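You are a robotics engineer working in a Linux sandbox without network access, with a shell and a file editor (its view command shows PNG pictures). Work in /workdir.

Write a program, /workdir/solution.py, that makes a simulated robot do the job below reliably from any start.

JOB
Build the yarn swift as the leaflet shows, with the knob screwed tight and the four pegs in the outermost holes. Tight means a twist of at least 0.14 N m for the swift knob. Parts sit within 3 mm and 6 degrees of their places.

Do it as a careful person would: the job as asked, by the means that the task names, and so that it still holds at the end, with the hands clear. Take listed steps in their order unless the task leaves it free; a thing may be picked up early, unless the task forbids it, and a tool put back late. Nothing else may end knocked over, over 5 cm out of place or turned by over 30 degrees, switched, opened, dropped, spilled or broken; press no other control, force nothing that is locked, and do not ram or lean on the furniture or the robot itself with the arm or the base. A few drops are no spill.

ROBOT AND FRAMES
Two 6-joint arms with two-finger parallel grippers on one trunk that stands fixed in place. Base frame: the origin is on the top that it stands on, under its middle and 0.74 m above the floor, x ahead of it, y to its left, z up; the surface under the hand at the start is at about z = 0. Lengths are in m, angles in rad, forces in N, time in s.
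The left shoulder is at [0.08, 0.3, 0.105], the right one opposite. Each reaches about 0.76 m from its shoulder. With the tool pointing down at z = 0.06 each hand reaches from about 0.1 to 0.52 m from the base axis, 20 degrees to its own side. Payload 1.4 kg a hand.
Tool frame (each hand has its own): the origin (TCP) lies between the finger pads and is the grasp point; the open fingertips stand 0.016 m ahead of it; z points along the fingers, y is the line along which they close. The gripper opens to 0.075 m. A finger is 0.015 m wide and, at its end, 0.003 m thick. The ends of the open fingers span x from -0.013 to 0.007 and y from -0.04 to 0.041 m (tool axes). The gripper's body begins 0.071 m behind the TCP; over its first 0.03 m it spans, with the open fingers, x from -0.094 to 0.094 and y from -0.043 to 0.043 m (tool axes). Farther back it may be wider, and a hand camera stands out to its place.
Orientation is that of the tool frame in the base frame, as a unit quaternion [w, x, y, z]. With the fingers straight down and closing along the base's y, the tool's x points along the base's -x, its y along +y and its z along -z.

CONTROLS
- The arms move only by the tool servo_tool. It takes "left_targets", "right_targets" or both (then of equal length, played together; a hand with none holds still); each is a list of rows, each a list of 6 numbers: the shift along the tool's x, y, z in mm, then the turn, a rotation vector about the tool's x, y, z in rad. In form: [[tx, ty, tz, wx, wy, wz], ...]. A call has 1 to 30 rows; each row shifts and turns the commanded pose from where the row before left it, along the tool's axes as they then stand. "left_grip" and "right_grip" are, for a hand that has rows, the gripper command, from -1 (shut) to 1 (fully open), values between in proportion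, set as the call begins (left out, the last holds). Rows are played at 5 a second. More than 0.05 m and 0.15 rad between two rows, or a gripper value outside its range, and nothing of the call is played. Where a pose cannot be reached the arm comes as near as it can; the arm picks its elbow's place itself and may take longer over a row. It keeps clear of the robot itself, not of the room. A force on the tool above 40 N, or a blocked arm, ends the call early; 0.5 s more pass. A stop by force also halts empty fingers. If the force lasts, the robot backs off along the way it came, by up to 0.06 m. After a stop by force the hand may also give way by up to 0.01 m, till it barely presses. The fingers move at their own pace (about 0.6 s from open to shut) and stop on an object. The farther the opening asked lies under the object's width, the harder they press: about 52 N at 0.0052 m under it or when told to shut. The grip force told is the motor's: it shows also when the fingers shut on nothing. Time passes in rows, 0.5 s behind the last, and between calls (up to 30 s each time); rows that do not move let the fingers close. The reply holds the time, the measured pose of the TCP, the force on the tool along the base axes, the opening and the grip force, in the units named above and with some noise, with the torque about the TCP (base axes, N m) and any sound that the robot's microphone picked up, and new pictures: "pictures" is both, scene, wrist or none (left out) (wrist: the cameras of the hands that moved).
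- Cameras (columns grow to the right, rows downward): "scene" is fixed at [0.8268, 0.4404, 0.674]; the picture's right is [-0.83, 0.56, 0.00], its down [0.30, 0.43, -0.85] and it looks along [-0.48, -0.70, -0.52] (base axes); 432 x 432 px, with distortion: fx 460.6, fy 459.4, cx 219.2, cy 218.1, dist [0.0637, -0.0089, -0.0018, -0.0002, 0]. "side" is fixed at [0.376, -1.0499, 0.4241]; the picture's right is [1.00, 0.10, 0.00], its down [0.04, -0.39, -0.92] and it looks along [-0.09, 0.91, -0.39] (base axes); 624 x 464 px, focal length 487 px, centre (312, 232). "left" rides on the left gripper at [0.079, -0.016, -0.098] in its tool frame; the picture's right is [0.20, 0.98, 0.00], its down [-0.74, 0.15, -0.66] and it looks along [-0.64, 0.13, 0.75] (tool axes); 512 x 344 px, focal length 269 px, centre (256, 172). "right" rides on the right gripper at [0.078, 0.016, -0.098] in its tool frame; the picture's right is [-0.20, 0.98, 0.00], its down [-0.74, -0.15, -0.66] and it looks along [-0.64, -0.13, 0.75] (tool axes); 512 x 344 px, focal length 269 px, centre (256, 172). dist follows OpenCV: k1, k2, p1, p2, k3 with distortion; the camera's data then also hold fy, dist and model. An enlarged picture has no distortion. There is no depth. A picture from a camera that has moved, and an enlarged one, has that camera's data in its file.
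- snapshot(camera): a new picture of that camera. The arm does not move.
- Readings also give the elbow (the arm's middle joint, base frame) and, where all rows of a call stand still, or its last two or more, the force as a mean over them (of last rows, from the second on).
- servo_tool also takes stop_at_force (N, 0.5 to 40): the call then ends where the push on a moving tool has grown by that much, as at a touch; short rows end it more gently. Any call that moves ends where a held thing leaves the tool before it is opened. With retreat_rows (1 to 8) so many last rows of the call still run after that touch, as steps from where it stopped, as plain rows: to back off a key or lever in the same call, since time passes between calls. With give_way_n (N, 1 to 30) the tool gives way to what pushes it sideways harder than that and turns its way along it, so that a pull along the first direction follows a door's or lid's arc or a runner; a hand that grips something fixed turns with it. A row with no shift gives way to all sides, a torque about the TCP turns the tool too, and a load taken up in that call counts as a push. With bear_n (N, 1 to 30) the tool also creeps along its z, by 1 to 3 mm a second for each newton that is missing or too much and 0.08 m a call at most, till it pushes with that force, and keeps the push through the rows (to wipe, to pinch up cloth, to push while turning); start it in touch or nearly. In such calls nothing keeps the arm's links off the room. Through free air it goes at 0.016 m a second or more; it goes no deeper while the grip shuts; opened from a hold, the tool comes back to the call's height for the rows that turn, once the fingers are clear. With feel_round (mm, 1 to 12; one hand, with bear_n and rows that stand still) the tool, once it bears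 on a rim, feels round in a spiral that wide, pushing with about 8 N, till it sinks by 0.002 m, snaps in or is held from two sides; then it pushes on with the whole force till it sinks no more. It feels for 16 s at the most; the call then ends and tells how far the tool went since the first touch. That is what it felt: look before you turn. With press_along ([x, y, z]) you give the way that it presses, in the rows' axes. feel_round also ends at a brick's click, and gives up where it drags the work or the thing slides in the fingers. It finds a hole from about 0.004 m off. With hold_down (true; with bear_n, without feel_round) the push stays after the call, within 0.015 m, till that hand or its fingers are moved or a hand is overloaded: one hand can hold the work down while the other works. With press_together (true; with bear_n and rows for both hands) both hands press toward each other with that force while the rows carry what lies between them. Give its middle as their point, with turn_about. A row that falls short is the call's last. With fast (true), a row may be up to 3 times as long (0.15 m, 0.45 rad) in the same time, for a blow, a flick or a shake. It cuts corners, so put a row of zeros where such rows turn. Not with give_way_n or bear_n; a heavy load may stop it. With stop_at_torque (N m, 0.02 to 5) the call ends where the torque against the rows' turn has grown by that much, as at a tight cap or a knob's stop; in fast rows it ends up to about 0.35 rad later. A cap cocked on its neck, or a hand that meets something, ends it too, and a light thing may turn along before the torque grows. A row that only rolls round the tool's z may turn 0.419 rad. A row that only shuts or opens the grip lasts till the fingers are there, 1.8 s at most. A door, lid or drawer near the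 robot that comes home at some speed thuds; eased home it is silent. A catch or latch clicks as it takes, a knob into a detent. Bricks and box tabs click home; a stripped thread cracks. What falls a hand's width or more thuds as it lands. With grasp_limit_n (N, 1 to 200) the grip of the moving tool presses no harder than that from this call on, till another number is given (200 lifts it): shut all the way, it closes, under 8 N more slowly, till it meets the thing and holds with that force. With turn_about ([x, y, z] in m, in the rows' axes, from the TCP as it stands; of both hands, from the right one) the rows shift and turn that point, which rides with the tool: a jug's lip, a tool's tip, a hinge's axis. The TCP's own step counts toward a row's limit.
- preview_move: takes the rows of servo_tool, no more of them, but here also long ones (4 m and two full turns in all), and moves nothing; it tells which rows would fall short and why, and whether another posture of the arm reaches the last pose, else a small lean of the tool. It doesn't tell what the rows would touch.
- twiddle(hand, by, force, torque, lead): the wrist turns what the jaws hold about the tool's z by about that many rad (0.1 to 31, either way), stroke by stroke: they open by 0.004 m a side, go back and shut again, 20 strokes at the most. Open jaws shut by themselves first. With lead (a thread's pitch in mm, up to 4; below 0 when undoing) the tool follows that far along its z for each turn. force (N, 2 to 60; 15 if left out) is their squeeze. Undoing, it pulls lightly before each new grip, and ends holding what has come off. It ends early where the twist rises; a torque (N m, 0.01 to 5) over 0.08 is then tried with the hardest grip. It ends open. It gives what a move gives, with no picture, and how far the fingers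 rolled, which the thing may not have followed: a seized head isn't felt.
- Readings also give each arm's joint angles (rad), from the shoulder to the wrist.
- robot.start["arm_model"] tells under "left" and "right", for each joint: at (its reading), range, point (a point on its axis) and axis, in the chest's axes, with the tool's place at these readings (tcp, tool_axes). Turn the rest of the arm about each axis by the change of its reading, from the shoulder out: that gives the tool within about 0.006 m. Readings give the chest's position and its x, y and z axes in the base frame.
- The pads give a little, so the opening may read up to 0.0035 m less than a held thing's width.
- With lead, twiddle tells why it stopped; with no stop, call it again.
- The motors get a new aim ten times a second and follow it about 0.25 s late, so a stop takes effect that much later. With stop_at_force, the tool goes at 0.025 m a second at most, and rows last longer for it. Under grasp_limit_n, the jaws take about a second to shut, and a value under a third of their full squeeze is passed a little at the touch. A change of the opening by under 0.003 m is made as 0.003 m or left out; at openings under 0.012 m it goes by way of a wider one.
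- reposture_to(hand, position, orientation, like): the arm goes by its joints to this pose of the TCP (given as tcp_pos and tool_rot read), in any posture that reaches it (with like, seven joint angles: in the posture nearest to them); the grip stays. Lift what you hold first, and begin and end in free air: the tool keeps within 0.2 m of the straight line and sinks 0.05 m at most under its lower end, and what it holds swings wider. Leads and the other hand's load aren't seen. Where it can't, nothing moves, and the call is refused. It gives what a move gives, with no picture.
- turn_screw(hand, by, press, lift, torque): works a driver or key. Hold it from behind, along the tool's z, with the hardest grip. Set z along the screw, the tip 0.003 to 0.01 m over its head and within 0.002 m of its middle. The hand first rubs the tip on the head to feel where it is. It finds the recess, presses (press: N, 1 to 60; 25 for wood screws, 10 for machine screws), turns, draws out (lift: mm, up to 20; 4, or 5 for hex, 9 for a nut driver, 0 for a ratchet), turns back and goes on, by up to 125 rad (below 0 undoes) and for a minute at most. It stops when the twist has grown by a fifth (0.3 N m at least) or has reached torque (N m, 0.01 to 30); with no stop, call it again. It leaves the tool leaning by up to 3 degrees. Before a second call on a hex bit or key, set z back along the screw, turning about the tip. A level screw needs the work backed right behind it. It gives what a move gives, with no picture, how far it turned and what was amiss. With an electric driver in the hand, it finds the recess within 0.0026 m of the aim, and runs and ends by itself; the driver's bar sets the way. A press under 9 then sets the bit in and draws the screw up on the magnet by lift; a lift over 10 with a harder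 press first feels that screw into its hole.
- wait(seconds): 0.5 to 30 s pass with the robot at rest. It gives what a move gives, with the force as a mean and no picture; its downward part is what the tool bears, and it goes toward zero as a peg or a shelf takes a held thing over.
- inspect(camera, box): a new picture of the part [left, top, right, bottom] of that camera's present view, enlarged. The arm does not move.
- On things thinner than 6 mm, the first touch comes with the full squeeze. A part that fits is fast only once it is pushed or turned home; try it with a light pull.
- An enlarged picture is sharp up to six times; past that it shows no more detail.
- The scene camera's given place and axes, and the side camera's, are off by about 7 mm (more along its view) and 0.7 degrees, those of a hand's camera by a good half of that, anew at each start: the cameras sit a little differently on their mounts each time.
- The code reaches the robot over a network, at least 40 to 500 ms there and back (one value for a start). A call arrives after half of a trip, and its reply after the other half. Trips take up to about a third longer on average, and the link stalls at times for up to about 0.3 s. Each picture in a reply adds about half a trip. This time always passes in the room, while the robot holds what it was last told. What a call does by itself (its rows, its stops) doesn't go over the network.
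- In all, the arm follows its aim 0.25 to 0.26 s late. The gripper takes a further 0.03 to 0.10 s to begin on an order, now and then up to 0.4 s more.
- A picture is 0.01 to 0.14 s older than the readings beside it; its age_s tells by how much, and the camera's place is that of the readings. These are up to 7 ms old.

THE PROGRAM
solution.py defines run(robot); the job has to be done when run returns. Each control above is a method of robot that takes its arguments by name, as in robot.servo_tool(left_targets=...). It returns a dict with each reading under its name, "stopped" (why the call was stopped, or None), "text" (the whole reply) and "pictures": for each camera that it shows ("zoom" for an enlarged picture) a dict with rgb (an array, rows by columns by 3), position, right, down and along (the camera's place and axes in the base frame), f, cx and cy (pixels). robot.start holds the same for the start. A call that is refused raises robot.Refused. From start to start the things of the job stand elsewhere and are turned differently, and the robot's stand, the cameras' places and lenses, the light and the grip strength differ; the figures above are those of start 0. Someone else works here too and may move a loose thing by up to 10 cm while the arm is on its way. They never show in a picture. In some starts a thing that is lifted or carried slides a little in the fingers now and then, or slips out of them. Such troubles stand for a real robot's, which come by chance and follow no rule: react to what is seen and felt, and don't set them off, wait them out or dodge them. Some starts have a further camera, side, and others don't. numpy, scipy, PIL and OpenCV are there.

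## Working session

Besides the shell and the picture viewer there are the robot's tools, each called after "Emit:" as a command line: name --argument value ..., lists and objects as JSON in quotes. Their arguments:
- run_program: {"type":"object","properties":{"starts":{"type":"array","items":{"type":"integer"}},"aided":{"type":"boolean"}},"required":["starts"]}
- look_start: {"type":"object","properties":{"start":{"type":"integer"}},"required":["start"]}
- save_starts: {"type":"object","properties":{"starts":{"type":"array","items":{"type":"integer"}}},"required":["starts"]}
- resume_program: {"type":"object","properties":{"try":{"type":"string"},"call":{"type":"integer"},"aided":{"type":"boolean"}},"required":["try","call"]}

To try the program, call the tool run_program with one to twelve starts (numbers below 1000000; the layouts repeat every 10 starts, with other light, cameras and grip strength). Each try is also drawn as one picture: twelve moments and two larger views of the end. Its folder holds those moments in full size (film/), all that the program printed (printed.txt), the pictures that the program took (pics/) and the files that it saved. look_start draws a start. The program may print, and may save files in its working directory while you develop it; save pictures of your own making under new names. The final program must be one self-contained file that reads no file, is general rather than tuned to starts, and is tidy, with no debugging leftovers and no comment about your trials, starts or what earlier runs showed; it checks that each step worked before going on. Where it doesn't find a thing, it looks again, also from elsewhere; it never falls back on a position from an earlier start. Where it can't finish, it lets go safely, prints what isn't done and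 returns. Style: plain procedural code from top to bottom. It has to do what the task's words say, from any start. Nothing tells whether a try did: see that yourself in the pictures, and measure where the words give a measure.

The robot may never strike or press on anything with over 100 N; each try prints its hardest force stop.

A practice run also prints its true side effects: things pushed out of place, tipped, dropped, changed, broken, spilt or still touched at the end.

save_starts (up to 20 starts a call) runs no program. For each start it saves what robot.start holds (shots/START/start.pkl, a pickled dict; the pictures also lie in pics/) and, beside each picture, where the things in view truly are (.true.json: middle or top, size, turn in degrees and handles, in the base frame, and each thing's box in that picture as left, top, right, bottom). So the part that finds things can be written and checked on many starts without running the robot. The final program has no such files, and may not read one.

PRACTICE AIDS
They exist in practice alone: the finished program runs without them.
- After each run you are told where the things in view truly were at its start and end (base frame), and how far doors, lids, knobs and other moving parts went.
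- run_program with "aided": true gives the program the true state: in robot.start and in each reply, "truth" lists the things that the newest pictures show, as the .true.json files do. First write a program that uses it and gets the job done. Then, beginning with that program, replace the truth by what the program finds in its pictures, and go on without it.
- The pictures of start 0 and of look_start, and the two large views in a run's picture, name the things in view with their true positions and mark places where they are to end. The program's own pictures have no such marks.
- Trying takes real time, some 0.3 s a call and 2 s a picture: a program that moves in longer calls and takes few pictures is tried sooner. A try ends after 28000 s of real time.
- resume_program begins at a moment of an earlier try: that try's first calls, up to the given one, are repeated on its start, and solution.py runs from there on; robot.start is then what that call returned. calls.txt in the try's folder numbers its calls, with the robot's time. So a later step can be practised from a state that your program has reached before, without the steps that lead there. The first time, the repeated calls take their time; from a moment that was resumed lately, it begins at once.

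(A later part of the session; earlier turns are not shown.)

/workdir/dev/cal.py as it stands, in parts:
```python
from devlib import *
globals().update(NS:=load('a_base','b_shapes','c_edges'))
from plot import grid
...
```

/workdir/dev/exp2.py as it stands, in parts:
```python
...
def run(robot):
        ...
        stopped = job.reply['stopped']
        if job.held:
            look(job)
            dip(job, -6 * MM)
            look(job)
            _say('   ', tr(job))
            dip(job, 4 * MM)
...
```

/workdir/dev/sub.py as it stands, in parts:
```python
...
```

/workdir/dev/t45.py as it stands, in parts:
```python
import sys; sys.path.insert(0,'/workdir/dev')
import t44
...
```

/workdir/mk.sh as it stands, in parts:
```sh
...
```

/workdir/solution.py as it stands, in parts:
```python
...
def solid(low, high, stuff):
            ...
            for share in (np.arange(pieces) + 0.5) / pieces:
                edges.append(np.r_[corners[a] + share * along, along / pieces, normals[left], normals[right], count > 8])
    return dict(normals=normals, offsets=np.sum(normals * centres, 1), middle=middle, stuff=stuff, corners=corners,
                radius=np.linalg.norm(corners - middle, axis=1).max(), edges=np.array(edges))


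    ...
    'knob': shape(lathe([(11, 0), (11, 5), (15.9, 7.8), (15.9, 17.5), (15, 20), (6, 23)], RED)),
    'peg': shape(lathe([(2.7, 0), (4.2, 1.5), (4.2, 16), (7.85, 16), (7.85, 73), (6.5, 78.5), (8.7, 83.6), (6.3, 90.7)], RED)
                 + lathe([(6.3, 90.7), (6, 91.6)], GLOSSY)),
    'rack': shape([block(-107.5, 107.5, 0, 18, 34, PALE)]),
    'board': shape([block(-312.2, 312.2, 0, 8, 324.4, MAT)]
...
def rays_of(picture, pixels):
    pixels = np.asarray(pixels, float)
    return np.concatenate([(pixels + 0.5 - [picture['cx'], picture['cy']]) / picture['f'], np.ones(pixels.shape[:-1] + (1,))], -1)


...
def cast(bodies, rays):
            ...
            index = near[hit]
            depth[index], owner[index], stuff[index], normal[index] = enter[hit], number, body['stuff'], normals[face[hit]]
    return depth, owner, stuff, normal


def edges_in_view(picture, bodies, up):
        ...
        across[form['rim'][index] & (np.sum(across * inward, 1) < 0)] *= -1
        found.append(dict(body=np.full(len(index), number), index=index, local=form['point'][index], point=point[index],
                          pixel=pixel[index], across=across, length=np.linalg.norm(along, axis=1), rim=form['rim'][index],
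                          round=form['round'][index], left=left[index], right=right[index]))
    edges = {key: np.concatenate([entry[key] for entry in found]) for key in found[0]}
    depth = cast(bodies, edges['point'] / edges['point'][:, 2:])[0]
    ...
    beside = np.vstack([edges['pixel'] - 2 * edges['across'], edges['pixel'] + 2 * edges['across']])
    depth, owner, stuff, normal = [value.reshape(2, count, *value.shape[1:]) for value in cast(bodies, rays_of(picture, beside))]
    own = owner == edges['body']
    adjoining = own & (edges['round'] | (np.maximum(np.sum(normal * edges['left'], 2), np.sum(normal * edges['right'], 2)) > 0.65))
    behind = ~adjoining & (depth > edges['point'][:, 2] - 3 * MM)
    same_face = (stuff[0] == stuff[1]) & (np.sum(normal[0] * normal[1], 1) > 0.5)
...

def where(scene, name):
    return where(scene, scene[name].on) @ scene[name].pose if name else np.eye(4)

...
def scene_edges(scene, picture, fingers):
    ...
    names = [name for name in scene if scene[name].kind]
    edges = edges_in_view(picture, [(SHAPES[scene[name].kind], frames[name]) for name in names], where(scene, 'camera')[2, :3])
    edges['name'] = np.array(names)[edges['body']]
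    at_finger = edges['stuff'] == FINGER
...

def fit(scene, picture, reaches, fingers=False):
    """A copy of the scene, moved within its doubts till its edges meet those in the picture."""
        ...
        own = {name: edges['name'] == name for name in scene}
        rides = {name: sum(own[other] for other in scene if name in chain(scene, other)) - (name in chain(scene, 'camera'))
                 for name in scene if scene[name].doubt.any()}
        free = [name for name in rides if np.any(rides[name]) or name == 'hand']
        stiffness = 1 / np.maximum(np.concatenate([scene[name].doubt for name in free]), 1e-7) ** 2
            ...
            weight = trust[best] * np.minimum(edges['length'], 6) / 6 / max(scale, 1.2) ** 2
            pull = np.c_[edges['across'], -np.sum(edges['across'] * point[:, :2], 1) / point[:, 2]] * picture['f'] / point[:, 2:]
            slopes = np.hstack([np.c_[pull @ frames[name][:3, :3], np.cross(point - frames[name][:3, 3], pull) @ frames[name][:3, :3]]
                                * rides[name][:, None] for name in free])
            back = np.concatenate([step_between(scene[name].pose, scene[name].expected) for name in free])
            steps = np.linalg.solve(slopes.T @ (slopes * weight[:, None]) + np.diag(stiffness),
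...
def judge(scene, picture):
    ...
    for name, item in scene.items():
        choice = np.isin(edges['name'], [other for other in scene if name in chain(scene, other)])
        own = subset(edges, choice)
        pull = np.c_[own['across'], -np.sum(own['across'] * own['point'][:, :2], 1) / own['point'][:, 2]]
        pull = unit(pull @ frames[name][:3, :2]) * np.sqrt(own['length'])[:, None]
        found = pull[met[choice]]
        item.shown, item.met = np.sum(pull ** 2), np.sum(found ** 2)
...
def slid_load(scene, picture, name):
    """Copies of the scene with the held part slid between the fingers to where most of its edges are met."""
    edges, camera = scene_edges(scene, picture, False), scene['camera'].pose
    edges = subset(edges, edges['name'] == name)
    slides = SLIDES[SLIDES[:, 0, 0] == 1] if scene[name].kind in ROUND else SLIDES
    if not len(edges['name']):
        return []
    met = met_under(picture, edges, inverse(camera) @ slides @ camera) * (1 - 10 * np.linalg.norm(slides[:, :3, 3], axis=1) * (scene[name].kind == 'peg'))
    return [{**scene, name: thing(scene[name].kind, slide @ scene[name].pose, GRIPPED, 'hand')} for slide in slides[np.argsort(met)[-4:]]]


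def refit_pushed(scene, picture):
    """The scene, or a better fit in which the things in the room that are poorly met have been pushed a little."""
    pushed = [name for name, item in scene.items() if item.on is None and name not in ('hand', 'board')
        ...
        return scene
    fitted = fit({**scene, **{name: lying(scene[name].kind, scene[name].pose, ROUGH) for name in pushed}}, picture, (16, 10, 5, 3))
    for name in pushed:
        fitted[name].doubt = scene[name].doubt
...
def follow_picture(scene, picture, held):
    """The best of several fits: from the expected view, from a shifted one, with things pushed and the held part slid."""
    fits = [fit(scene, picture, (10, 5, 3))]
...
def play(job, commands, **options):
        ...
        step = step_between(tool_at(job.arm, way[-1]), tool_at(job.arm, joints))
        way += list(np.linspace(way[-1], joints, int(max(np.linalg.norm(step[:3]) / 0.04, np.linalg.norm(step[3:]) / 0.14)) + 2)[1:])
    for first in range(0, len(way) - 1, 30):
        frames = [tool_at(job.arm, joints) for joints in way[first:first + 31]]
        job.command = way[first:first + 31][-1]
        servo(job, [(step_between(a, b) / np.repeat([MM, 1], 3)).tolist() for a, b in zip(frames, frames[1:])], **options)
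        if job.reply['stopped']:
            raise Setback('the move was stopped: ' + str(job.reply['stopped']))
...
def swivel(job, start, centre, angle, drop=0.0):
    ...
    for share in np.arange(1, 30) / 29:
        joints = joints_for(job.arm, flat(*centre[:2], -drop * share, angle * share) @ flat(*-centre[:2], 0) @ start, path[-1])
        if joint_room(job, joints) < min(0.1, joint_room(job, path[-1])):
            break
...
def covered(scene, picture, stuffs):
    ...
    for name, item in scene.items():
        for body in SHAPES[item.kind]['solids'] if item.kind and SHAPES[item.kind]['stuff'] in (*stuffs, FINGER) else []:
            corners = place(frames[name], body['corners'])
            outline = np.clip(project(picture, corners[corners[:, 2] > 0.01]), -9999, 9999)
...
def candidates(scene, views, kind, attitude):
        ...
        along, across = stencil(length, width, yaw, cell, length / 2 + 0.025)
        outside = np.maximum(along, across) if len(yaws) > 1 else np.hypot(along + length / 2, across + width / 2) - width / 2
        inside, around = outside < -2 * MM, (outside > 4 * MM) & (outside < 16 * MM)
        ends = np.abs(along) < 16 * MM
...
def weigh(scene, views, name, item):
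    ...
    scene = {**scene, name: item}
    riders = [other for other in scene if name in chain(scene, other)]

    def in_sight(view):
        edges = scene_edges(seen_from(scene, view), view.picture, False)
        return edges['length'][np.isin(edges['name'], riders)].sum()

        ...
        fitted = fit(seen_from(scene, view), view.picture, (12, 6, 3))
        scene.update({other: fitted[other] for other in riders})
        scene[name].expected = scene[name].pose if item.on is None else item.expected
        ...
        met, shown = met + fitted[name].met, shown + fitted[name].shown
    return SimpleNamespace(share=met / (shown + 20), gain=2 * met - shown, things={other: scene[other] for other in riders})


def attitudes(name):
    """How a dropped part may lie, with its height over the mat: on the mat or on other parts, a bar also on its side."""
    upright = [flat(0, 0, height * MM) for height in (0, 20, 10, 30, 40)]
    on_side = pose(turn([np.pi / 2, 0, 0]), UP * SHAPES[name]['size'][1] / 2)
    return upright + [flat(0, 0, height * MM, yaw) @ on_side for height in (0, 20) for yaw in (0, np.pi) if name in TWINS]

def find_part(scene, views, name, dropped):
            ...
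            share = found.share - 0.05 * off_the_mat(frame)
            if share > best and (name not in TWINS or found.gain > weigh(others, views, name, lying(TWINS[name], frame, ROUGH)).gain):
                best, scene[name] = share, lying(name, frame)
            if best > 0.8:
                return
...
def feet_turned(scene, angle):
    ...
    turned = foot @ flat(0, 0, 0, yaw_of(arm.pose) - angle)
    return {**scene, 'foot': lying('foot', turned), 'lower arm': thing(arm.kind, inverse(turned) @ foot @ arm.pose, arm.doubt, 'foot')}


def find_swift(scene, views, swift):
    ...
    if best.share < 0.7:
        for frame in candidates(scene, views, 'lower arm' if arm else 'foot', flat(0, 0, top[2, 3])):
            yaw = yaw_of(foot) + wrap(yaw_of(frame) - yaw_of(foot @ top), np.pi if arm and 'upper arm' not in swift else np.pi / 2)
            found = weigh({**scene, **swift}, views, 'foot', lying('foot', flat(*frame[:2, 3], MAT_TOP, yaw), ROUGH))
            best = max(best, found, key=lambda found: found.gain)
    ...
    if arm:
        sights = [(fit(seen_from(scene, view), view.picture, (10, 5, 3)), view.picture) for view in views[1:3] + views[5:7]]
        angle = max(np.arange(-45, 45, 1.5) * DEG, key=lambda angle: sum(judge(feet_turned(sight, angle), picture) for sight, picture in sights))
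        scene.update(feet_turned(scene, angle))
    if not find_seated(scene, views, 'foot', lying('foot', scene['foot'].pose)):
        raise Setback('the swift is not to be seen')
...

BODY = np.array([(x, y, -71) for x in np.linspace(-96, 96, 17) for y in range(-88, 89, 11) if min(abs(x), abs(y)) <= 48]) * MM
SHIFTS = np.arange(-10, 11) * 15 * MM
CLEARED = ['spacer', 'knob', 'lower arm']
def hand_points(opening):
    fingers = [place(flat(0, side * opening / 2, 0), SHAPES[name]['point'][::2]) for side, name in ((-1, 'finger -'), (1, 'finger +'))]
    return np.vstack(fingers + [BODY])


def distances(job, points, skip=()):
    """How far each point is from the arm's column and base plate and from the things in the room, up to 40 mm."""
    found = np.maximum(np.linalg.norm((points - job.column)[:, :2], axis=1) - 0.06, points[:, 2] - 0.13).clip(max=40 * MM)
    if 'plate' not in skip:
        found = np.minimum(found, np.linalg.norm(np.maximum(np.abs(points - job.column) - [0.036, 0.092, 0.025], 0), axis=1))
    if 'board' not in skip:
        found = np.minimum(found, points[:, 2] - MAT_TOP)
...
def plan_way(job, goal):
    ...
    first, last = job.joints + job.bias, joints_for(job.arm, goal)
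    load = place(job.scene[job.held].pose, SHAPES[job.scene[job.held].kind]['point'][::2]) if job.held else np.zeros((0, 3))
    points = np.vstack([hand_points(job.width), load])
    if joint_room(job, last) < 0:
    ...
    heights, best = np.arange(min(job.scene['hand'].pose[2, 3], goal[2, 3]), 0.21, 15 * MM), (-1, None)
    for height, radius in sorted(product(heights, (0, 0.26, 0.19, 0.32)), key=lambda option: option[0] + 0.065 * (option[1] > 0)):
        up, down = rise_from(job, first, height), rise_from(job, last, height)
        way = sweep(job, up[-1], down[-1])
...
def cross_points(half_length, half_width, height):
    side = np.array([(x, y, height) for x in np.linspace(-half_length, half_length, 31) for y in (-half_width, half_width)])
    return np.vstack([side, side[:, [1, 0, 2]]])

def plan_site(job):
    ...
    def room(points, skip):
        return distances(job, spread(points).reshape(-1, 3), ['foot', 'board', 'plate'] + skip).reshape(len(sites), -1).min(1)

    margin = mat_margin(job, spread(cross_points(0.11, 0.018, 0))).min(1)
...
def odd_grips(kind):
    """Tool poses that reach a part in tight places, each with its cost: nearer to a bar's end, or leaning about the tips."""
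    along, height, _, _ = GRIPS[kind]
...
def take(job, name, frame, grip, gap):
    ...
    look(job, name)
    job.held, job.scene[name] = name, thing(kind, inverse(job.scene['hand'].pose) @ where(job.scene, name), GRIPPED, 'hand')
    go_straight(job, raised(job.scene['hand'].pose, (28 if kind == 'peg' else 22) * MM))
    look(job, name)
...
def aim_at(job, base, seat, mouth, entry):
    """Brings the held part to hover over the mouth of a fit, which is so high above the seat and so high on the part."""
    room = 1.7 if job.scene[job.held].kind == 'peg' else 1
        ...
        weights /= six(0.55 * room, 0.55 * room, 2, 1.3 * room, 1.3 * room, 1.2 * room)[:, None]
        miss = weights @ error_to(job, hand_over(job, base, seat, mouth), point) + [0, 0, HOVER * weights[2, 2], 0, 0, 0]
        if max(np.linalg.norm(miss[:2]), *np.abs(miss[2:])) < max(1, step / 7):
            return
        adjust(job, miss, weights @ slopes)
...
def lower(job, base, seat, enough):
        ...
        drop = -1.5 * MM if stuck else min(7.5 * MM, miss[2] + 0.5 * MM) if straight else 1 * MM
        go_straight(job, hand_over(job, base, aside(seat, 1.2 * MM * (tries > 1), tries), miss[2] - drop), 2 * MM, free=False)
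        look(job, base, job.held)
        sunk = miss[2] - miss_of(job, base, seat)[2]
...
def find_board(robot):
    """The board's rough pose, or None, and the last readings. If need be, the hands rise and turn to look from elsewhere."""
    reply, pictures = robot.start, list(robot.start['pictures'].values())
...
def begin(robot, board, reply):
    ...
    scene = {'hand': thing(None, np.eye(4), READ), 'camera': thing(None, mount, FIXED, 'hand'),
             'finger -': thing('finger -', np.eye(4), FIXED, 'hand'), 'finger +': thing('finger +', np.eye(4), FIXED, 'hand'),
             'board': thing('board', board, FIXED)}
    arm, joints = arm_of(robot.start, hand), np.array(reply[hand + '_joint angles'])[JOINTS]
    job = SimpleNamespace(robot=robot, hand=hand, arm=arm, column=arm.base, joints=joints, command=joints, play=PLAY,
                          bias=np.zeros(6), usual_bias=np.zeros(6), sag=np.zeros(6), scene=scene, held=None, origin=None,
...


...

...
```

```bash
cd /workdir && cat > /tmp/tidy.py <<'EOF'
import sys; sys.path.insert(0,'/workdir/dev')
from sub import *
sub('b_shapes',"""                edges.append(np.r_[corners[a] + share * along, along / pieces, normals[left], normals[right], count > 8])
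""","""                point = corners[a] + share * along
                edges.append(np.r_[point, along / pieces, normals[left], normals[right], count > 8])
""")
sub('b_shapes',"""    'peg': shape(lathe([(2.7, 0), (4.2, 1.5), (4.2, 16), (7.85, 16), (7.85, 73), (6.5, 78.5), (8.7, 83.6), (6.3, 90.7)], RED)
                 + lathe([(6.3, 90.7), (6, 91.6)], GLOSSY)),
""","""    'peg': shape(lathe([(2.7, 0), (4.2, 1.5), (4.2, 16), (7.85, 16), (7.85, 73), (6.5, 78.5), (8.7, 83.6),
                        (6.3, 90.7)], RED) + lathe([(6.3, 90.7), (6, 91.6)], GLOSSY)),
""")
sub('c_edges',"""    pixels = np.asarray(pixels, float)
    return np.concatenate([(pixels + 0.5 - [picture['cx'], picture['cy']]) / picture['f'], np.ones(pixels.shape[:-1] + (1,))], -1)
""","""    slopes = (np.asarray(pixels, float) + 0.5 - [picture['cx'], picture['cy']]) / picture['f']
    return np.concatenate([slopes, np.ones(slopes.shape[:-1] + (1,))], -1)
""")
sub('c_edges',"""            depth[index], owner[index], stuff[index], normal[index] = enter[hit], number, body['stuff'], normals[face[hit]]
""","""            depth[index], normal[index] = enter[hit], normals[face[hit]]
            owner[index], stuff[index] = number, body['stuff']
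""")
sub('c_edges',"""        found.append(dict(body=np.full(len(index), number), index=index, local=form['point'][index], point=point[index],
                          pixel=pixel[index], across=across, length=np.linalg.norm(along, axis=1), rim=form['rim'][index],
                          round=form['round'][index], left=left[index], right=right[index]))
""","""        found.append(dict(body=np.full(len(index), number), local=form['point'][index], point=point[index],
                          pixel=pixel[index], across=across, length=np.linalg.norm(along, axis=1),
                          rim=form['rim'][index], round=form['round'][index], left=left[index], right=right[index]))
""")
sub('c_edges',"""    depth, owner, stuff, normal = [value.reshape(2, count, *value.shape[1:]) for value in cast(bodies, rays_of(picture, beside))]
""","""    hits = cast(bodies, rays_of(picture, beside))
    depth, owner, stuff, normal = [value.reshape(2, count, *value.shape[1:]) for value in hits]
""")
sub('c_edges',"""    adjoining = own & (edges['round'] | (np.maximum(np.sum(normal * edges['left'], 2), np.sum(normal * edges['right'], 2)) > 0.65))
""","""    own_face = np.maximum(np.sum(normal * edges['left'], 2), np.sum(normal * edges['right'], 2)) > 0.65
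    adjoining = own & (edges['round'] | own_face)
""")
sub('d_scene',"""    edges = edges_in_view(picture, [(SHAPES[scene[name].kind], frames[name]) for name in names], where(scene, 'camera')[2, :3])
""","""    bodies = [(SHAPES[scene[name].kind], frames[name]) for name in names]
    edges = edges_in_view(picture, bodies, where(scene, 'camera')[2, :3])
""")
sub('d_scene','''def fit(scene, picture, reaches, fingers=False):''','''def pull_of(edges, points):
    """The way in which each point has to shift to cross its edge in the picture."""
    return np.c_[edges['across'], -np.sum(edges['across'] * points[:, :2], 1) / points[:, 2]]


def fit(scene, picture, reaches, fingers=False):''')
sub('d_scene',"""        rides = {name: sum(own[other] for other in scene if name in chain(scene, other)) - (name in chain(scene, 'camera'))
                 for name in scene if scene[name].doubt.any()}
""","""        rides = {name: sum(own[other] for other in riders(scene, name)) - (name in chain(scene, 'camera'))
                 for name in scene if scene[name].doubt.any()}
""")
sub('d_scene',"""def where(scene, name):""",'''def riders(scene, name):
    """The thing's name, and the names of all that rests on it."""
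    return [other for other in scene if name in chain(scene, other)]


def where(scene, name):''')
sub('d_scene',"""            pull = np.c_[edges['across'], -np.sum(edges['across'] * point[:, :2], 1) / point[:, 2]] * picture['f'] / point[:, 2:]
            slopes = np.hstack([np.c_[pull @ frames[name][:3, :3], np.cross(point - frames[name][:3, 3], pull) @ frames[name][:3, :3]]
                                * rides[name][:, None] for name in free])
""","""            pull = pull_of(edges, point) * picture['f'] / point[:, 2:]
            slopes = np.hstack([way @ frames[name][:3, :3] * rides[name][:, None] for name in free
                                for way in (pull, np.cross(point - frames[name][:3, 3], pull))])
""")
sub('d_scene',"""        choice = np.isin(edges['name'], [other for other in scene if name in chain(scene, other)])
        own = subset(edges, choice)
        pull = np.c_[own['across'], -np.sum(own['across'] * own['point'][:, :2], 1) / own['point'][:, 2]]
        pull = unit(pull @ frames[name][:3, :2]) * np.sqrt(own['length'])[:, None]
""","""        choice = np.isin(edges['name'], riders(scene, name))
        own = subset(edges, choice)
        pull = unit(pull_of(own, own['point']) @ frames[name][:3, :2]) * np.sqrt(own['length'])[:, None]
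""")
sub('d_scene',"""    edges, camera = scene_edges(scene, picture, False), scene['camera'].pose
    edges = subset(edges, edges['name'] == name)
    slides = SLIDES[SLIDES[:, 0, 0] == 1] if scene[name].kind in ROUND else SLIDES
""","""    edges, camera, kind = scene_edges(scene, picture, False), scene['camera'].pose, scene[name].kind
    edges = subset(edges, edges['name'] == name)
    slides = SLIDES[SLIDES[:, 0, 0] == 1] if kind in ROUND else SLIDES
""")
sub('d_scene',"""    met = met_under(picture, edges, inverse(camera) @ slides @ camera) * (1 - 10 * np.linalg.norm(slides[:, :3, 3], axis=1) * (scene[name].kind == 'peg'))
    return [{**scene, name: thing(scene[name].kind, slide @ scene[name].pose, GRIPPED, 'hand')} for slide in slides[np.argsort(met)[-4:]]]
""","""    met = met_under(picture, edges, inverse(camera) @ slides @ camera)
    if kind == 'peg':
        met *= 1 - 10 * np.linalg.norm(slides[:, :3, 3], axis=1)
    return [{**scene, name: thing(kind, slide @ scene[name].pose, GRIPPED, 'hand')}
            for slide in slides[np.argsort(met)[-4:]]]
""")
sub('d_scene',"""    fitted = fit({**scene, **{name: lying(scene[name].kind, scene[name].pose, ROUGH) for name in pushed}}, picture, (16, 10, 5, 3))
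""","""    loosened = {name: lying(scene[name].kind, scene[name].pose, ROUGH) for name in pushed}
    fitted = fit({**scene, **loosened}, picture, (16, 10, 5, 3))
""")
sub('d_scene','''"""The best of several fits: from the expected view, from a shifted one, with things pushed and the held part slid."""''','''"""The best of several fits: from the expected view, from a shifted one, with things pushed, with the load slid."""''')
sub('e_arm',"""        way += list(np.linspace(way[-1], joints, int(max(np.linalg.norm(step[:3]) / 0.04, np.linalg.norm(step[3:]) / 0.14)) + 2)[1:])
""","""        count = int(max(np.linalg.norm(step[:3]) / 0.04, np.linalg.norm(step[3:]) / 0.14)) + 1
        way += list(np.linspace(way[-1], joints, count + 1)[1:])
""")
sub('e_arm',"""        servo(job, [(step_between(a, b) / np.repeat([MM, 1], 3)).tolist() for a, b in zip(frames, frames[1:])], **options)
""","""        rows = [(step_between(a, b) / np.repeat([MM, 1], 3)).tolist() for a, b in zip(frames, frames[1:])]
        servo(job, rows, **options)
""")
sub('e_arm',"""        joints = joints_for(job.arm, flat(*centre[:2], -drop * share, angle * share) @ flat(*-centre[:2], 0) @ start, path[-1])
""","""        turned = flat(*centre[:2], -drop * share, angle * share) @ flat(*-centre[:2], 0) @ start
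        joints = joints_for(job.arm, turned, path[-1])
""")
sub('f_find',"""        for body in SHAPES[item.kind]['solids'] if item.kind and SHAPES[item.kind]['stuff'] in (*stuffs, FINGER) else []:
""","""        if not item.kind or SHAPES[item.kind]['stuff'] not in (*stuffs, FINGER):
            continue
        for body in SHAPES[item.kind]['solids']:
""")
sub('f_find',"""        outside = np.maximum(along, across) if len(yaws) > 1 else np.hypot(along + length / 2, across + width / 2) - width / 2
""","""        from_middle = np.hypot(along + length / 2, across + width / 2)
        outside = np.maximum(along, across) if len(yaws) > 1 else from_middle - width / 2
""")
sub('f_find',"""    riders = [other for other in scene if name in chain(scene, other)]
""","""    names = riders(scene, name)
""")
sub('f_find',"np.isin(edges['name'], riders)","np.isin(edges['name'], names)")
sub('f_find',"{other: fitted[other] for other in riders}","{other: fitted[other] for other in names}")
sub('f_find',"""    return SimpleNamespace(share=met / (shown + 20), gain=2 * met - shown, things={other: scene[other] for other in riders})
""","""    things = {other: scene[other] for other in names}
    return SimpleNamespace(share=met / (shown + 20), gain=2 * met - shown, things=things)
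""")
sub('f_find','''    """How a dropped part may lie, with its height over the mat: on the mat or on other parts, a bar also on its side."""
    upright = [flat(0, 0, height * MM) for height in (0, 20, 10, 30, 40)]
''','''    """How a dropped part may lie over the mat: on it or on other parts, and a bar also on its side."""
    upright = [flat(0, 0, height * MM) for height in (0, 20, 10, 30, 40)]
    if name not in TWINS:
        return upright
''')
sub('f_find',"for height in (0, 20) for yaw in (0, np.pi) if name in TWINS]","for height in (0, 20) for yaw in (0, np.pi)]")
sub('f_find',"""            if share > best and (name not in TWINS or found.gain > weigh(others, views, name, lying(TWINS[name], frame, ROUGH)).gain):
                best, scene[name] = share, lying(name, frame)
""","""            if share <= best:
                continue
            if name not in TWINS or found.gain > weigh(others, views, name, lying(TWINS[name], frame, ROUGH)).gain:
                best, scene[name] = share, lying(name, frame)
""")
sub('f_find',"""    return {**scene, 'foot': lying('foot', turned), 'lower arm': thing(arm.kind, inverse(turned) @ foot @ arm.pose, arm.doubt, 'foot')}
""","""    seat = inverse(turned) @ foot @ arm.pose
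    return {**scene, 'foot': lying('foot', turned), 'lower arm': thing(arm.kind, seat, arm.doubt, 'foot')}
""")
sub('f_find',"""        for frame in candidates(scene, views, 'lower arm' if arm else 'foot', flat(0, 0, top[2, 3])):
            yaw = yaw_of(foot) + wrap(yaw_of(frame) - yaw_of(foot @ top), np.pi if arm and 'upper arm' not in swift else np.pi / 2)
""","""        symmetry = np.pi if arm and 'upper arm' not in swift else np.pi / 2
        for frame in candidates(scene, views, 'lower arm' if arm else 'foot', flat(0, 0, top[2, 3])):
            yaw = yaw_of(foot) + wrap(yaw_of(frame) - yaw_of(foot @ top), symmetry)
""")
sub('f_find',"""        sights = [(fit(seen_from(scene, view), view.picture, (10, 5, 3)), view.picture) for view in views[1:3] + views[5:7]]
        angle = max(np.arange(-45, 45, 1.5) * DEG, key=lambda angle: sum(judge(feet_turned(sight, angle), picture) for sight, picture in sights))
        scene.update(feet_turned(scene, angle))
""","""        angles, gains = np.arange(-45, 45, 1.5) * DEG, []
        for view in views[1:3] + views[5:7]:
            sight = fit(seen_from(scene, view), view.picture, (10, 5, 3))
            gains.append([judge(feet_turned(sight, angle), view.picture) for angle in angles])
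        scene.update(feet_turned(scene, angles[np.sum(gains, 0).argmax()]))
""")
sub('g_plan',"""BODY = np.array([(x, y, -71) for x in np.linspace(-96, 96, 17) for y in range(-88, 89, 11) if min(abs(x), abs(y)) <= 48]) * MM
""","""BODY = MM * np.array([(x, y, -71) for x in range(-96, 97, 12) for y in range(-88, 89, 11) if min(abs(x), abs(y)) <= 48])
""")
sub('g_plan',"""    fingers = [place(flat(0, side * opening / 2, 0), SHAPES[name]['point'][::2]) for side, name in ((-1, 'finger -'), (1, 'finger +'))]
    return np.vstack(fingers + [BODY])
""","""    half = [0, opening / 2, 0]
    return np.vstack([SHAPES['finger -']['point'][::2] - half, SHAPES['finger +']['point'][::2] + half, BODY])
""")
sub('g_plan',"""    found = np.maximum(np.linalg.norm((points - job.column)[:, :2], axis=1) - 0.06, points[:, 2] - 0.13).clip(max=40 * MM)
    if 'plate' not in skip:
        found = np.minimum(found, np.linalg.norm(np.maximum(np.abs(points - job.column) - [0.036, 0.092, 0.025], 0), axis=1))
""","""    offsets = points - job.column
    found = np.maximum(np.linalg.norm(offsets[:, :2], axis=1) - 0.06, points[:, 2] - 0.13).clip(max=40 * MM)
    if 'plate' not in skip:
        found = np.minimum(found, np.linalg.norm(np.maximum(np.abs(offsets) - [0.036, 0.092, 0.025], 0), axis=1))
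""")
sub('g_plan',"""    load = place(job.scene[job.held].pose, SHAPES[job.scene[job.held].kind]['point'][::2]) if job.held else np.zeros((0, 3))
""","""    held = job.scene.get(job.held)
    load = place(held.pose, SHAPES[held.kind]['point'][::2]) if held else np.zeros((0, 3))
""")
sub('g_plan',"""    for height, radius in sorted(product(heights, (0, 0.26, 0.19, 0.32)), key=lambda option: option[0] + 0.065 * (option[1] > 0)):
""","""    options = product(heights, (0, 0.26, 0.19, 0.32))
    for height, radius in sorted(options, key=lambda option: option[0] + 0.065 * (option[1] > 0)):
""")
sub('g_plan',"""    side = np.array([(x, y, height) for x in np.linspace(-half_length, half_length, 31) for y in (-half_width, half_width)])
""","""    side = np.array(list(product(np.linspace(-half_length, half_length, 31), (-half_width, half_width), [height])))
""")
sub('g_plan',"""        return distances(job, spread(points).reshape(-1, 3), ['foot', 'board', 'plate'] + skip).reshape(len(sites), -1).min(1)
""","""        found = distances(job, spread(points).reshape(-1, 3), ['foot', 'board', 'plate'] + skip)
        return found.reshape(len(sites), -1).min(1)
""")
sub('h_handle','''"""Tool poses that reach a part in tight places, each with its cost: nearer to a bar's end, or leaning about the tips."""''','''"""Tool poses for tight places, each with its cost: nearer to a bar's end, or leaning about the fingertips."""''')
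sub('h_handle',"""    job.held, job.scene[name] = name, thing(kind, inverse(job.scene['hand'].pose) @ where(job.scene, name), GRIPPED, 'hand')
""","""    job.scene[name] = thing(kind, inverse(job.scene['hand'].pose) @ where(job.scene, name), GRIPPED, 'hand')
    job.held = name
""")
sub('h_handle','''"""Brings the held part to hover over the mouth of a fit, which is so high above the seat and so high on the part."""''','''"""Brings the held part to hover over a fit, whose mouth is so high above the seat and entry so high on the part."""''')
sub('h_handle',"""        miss = weights @ error_to(job, hand_over(job, base, seat, mouth), point) + [0, 0, HOVER * weights[2, 2], 0, 0, 0]
""","""        miss = weights @ error_to(job, hand_over(job, base, seat, mouth), point)
        miss[2] += HOVER * weights[2, 2]
""")
sub('h_handle',"""        go_straight(job, hand_over(job, base, aside(seat, 1.2 * MM * (tries > 1), tries), miss[2] - drop), 2 * MM, free=False)
""","""        eased = aside(seat, 1.2 * MM * (tries > 1), tries)
        go_straight(job, hand_over(job, base, eased, miss[2] - drop), 2 * MM, free=False)
""")
sub('z_run','''"""The board's rough pose, or None, and the last readings. If need be, the hands rise and turn to look from elsewhere."""''','''"""The board's rough pose, or None, and the last readings. If need be, the hands move to look from elsewhere."""''')
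sub('z_run',"""             'finger -': thing('finger -', np.eye(4), FIXED, 'hand'), 'finger +': thing('finger +', np.eye(4), FIXED, 'hand'),
             'board': thing('board', board, FIXED)}
""","""             'finger -': thing('finger -', np.eye(4), FIXED, 'hand'),
             'finger +': thing('finger +', np.eye(4), FIXED, 'hand'), 'board': thing('board', board, FIXED)}
""")
sub('z_run',"""                          bias=np.zeros(6), usual_bias=np.zeros(6), sag=np.zeros(6), scene=scene, held=None, origin=None,
                          tight=False, doubted=set(), lost=set(), surveys=0)
""","""                          bias=np.zeros(6), usual_bias=np.zeros(6), sag=np.zeros(6), scene=scene, held=None,
                          origin=None, tight=False, doubted=set(), lost=set(), surveys=0)
""")
sub('z_run',"""            taken = [name for name in PEGS if name in scene and distance(where(scene, name), where(scene, base) @ seat) < 20 * MM]
            if names and not taken and find_seated(scene, views, names[0], thing('peg', raised(seat, height), IN_HOLE, base)):
""","""            hole = where(scene, base) @ seat
            if not names or any(name in scene and distance(where(scene, name), hole) < 20 * MM for name in PEGS):
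                continue
            if find_seated(scene, views, names[0], thing('peg', raised(seat, height), IN_HOLE, base)):
""")
sub('z_run',"""        find_swift(scene, views, {name: job.scene[name] for name in ('foot', *STACK, 'knob') if name == 'foot' or fitted(job, name)})
""","""        swift = ['foot'] + [name for name in (*STACK, 'knob') if fitted(job, name)]
        find_swift(scene, views, {name: job.scene[name] for name in swift})
""")
sub('z_run',"""    for name in sorted(('lower arm', 'upper arm', 'foot', 'cross foot', 'rack', 'knob', 'spacer'), key=lambda name: name in job.lost):
""","""    for name in sorted((*ARMS, 'foot', 'cross foot', 'rack', 'knob', 'spacer'), key=lambda name: name in job.lost):
""")
sub('z_run',"""        loose = name in scene and scene[name].on is None
        if base in scene and (name not in scene or loose and distance(scene[name].pose, where(scene, base) @ seat) < 4 * MM):
""","""        if base not in scene or name in scene and scene[name].on:
            continue
        if name not in scene or distance(scene[name].pose, where(scene, base) @ seat) < 4 * MM:
""")
sub('z_run',"""        try:
            follow(job, swivel(job, start, where(job.scene, 'knob')[:3, 3], -STROKE, 0.7 * MM), free=False, stop_at_torque=0.15)
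""","""        stroke = swivel(job, start, where(job.scene, 'knob')[:3, 3], -STROKE, 0.7 * MM)
        try:
            follow(job, stroke, free=False, stop_at_torque=0.15)
""")
sub('z_run',"""    holes = [(arm, seat) for arm, seat in OUTER_HOLES if not any(peg.on == arm and peg.pose[0, 3] * seat[0, 3] > 0 for peg in filled)]
""","""    holes = [(arm, seat) for arm, seat in OUTER_HOLES
             if not any(peg.on == arm and peg.pose[0, 3] * seat[0, 3] > 0 for peg in filled)]
""")
sub('z_run',"""    job.lost.add(job.held)
    job.scene.pop(job.held, None)
    job.held = None
""","""    if job.held:
        job.lost.add(job.held)
        del job.scene[job.held]
    job.held = None
""")
EOF
python /tmp/tidy.py && ./mk.sh && awk 'length>120{print FILENAME":"FNR": "$0}' src/*.py; grep -n "\['index'\]" solution.py; wc -l src/*.py | tail -1
```

```text
 1807 total
```

```bash
cd /workdir && cat > /tmp/reg.py <<'EOF'
import sys; sys.path.insert(0,'/workdir/dev')
import t44
from t44 import *
t44.VERB=False
import hashlib
for run,k in (('039_start100',0),('039_start100',1),('043_start12',6)):
    S=pickle.load(open(f'runs/{run}/surv.pkl','rb'))
    S[k].setdefault('lost',set()); pickle.dump(S,open(f'runs/{run}/surv.pkl','wb'))
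    job,S=resurvey(run,k)
    print([(n,round(float(np.abs(where(job.scene,n)).sum()),6)) for n in job.scene])
st,LOG,calls=pickle.load(open('runs/039_start100/log.pkl','rb'))
tot=0
for L in LOG[::9]:
    sc=follow_picture(L['scene'],L['picture'],L['held']); tot+=sum(np.abs(i.pose).sum()+i.support for i in sc.values())
print(round(tot,6))
EOF
python /tmp/reg.py > /tmp/new.txt 2>&1; cat /tmp/src_045/*.py dev/wrap.py > solution.py; python /tmp/reg.py > /tmp/old.txt 2>&1; ./mk.sh; diff <(sed 's/^[0-9]* s//' /tmp/old.txt) <(sed 's/^[0-9]* s//' /tmp/new.txt) && echo same; tail -3 /tmp/new.txt | cut -c1-300; python dev/t38.py none 1 0 039_start100 039_start102
```

```text
same
22 s [('board', None), ('foot', None), ('cross foot', 'foot'), ('spacer', 'foot'), ('lower arm', 'foot'), ('rack', None), ('knob', None), ('upper arm', None), ('peg 1', 'rack'), ('peg 2', 'rack'), ('peg 3', 'rack'), ('peg 4', 'rack')]
[('hand', 5.596233), ('camera', 6.232459), ('finger -', 5.581811), ('finger +', 5.610654), ('board', 4.593873), ('foot', 5.368304), ('cross foot', 5.369005), ('spacer', 4.882451), ('lower arm', 5.402543), ('rack', 4.348711), ('knob', 4.349695), ('upper arm', 5.621959), ('peg 1', 4.434983), ('peg 2',
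1584.416691
[ 0.054 -0.296  0.   ] [ 0.225 -0.317] -50
039_start100 none late bad 0 fetched 0
[ 0.056 -0.3    0.   ] [ 0.229 -0.3  ] 44
039_start102 none late bad 0 fetched 0
```

```bash
cd /workdir && rm -rf /tmp/src_046 && cp -r src /tmp/src_046 && ./mk.sh
```

```text
(no output)
```

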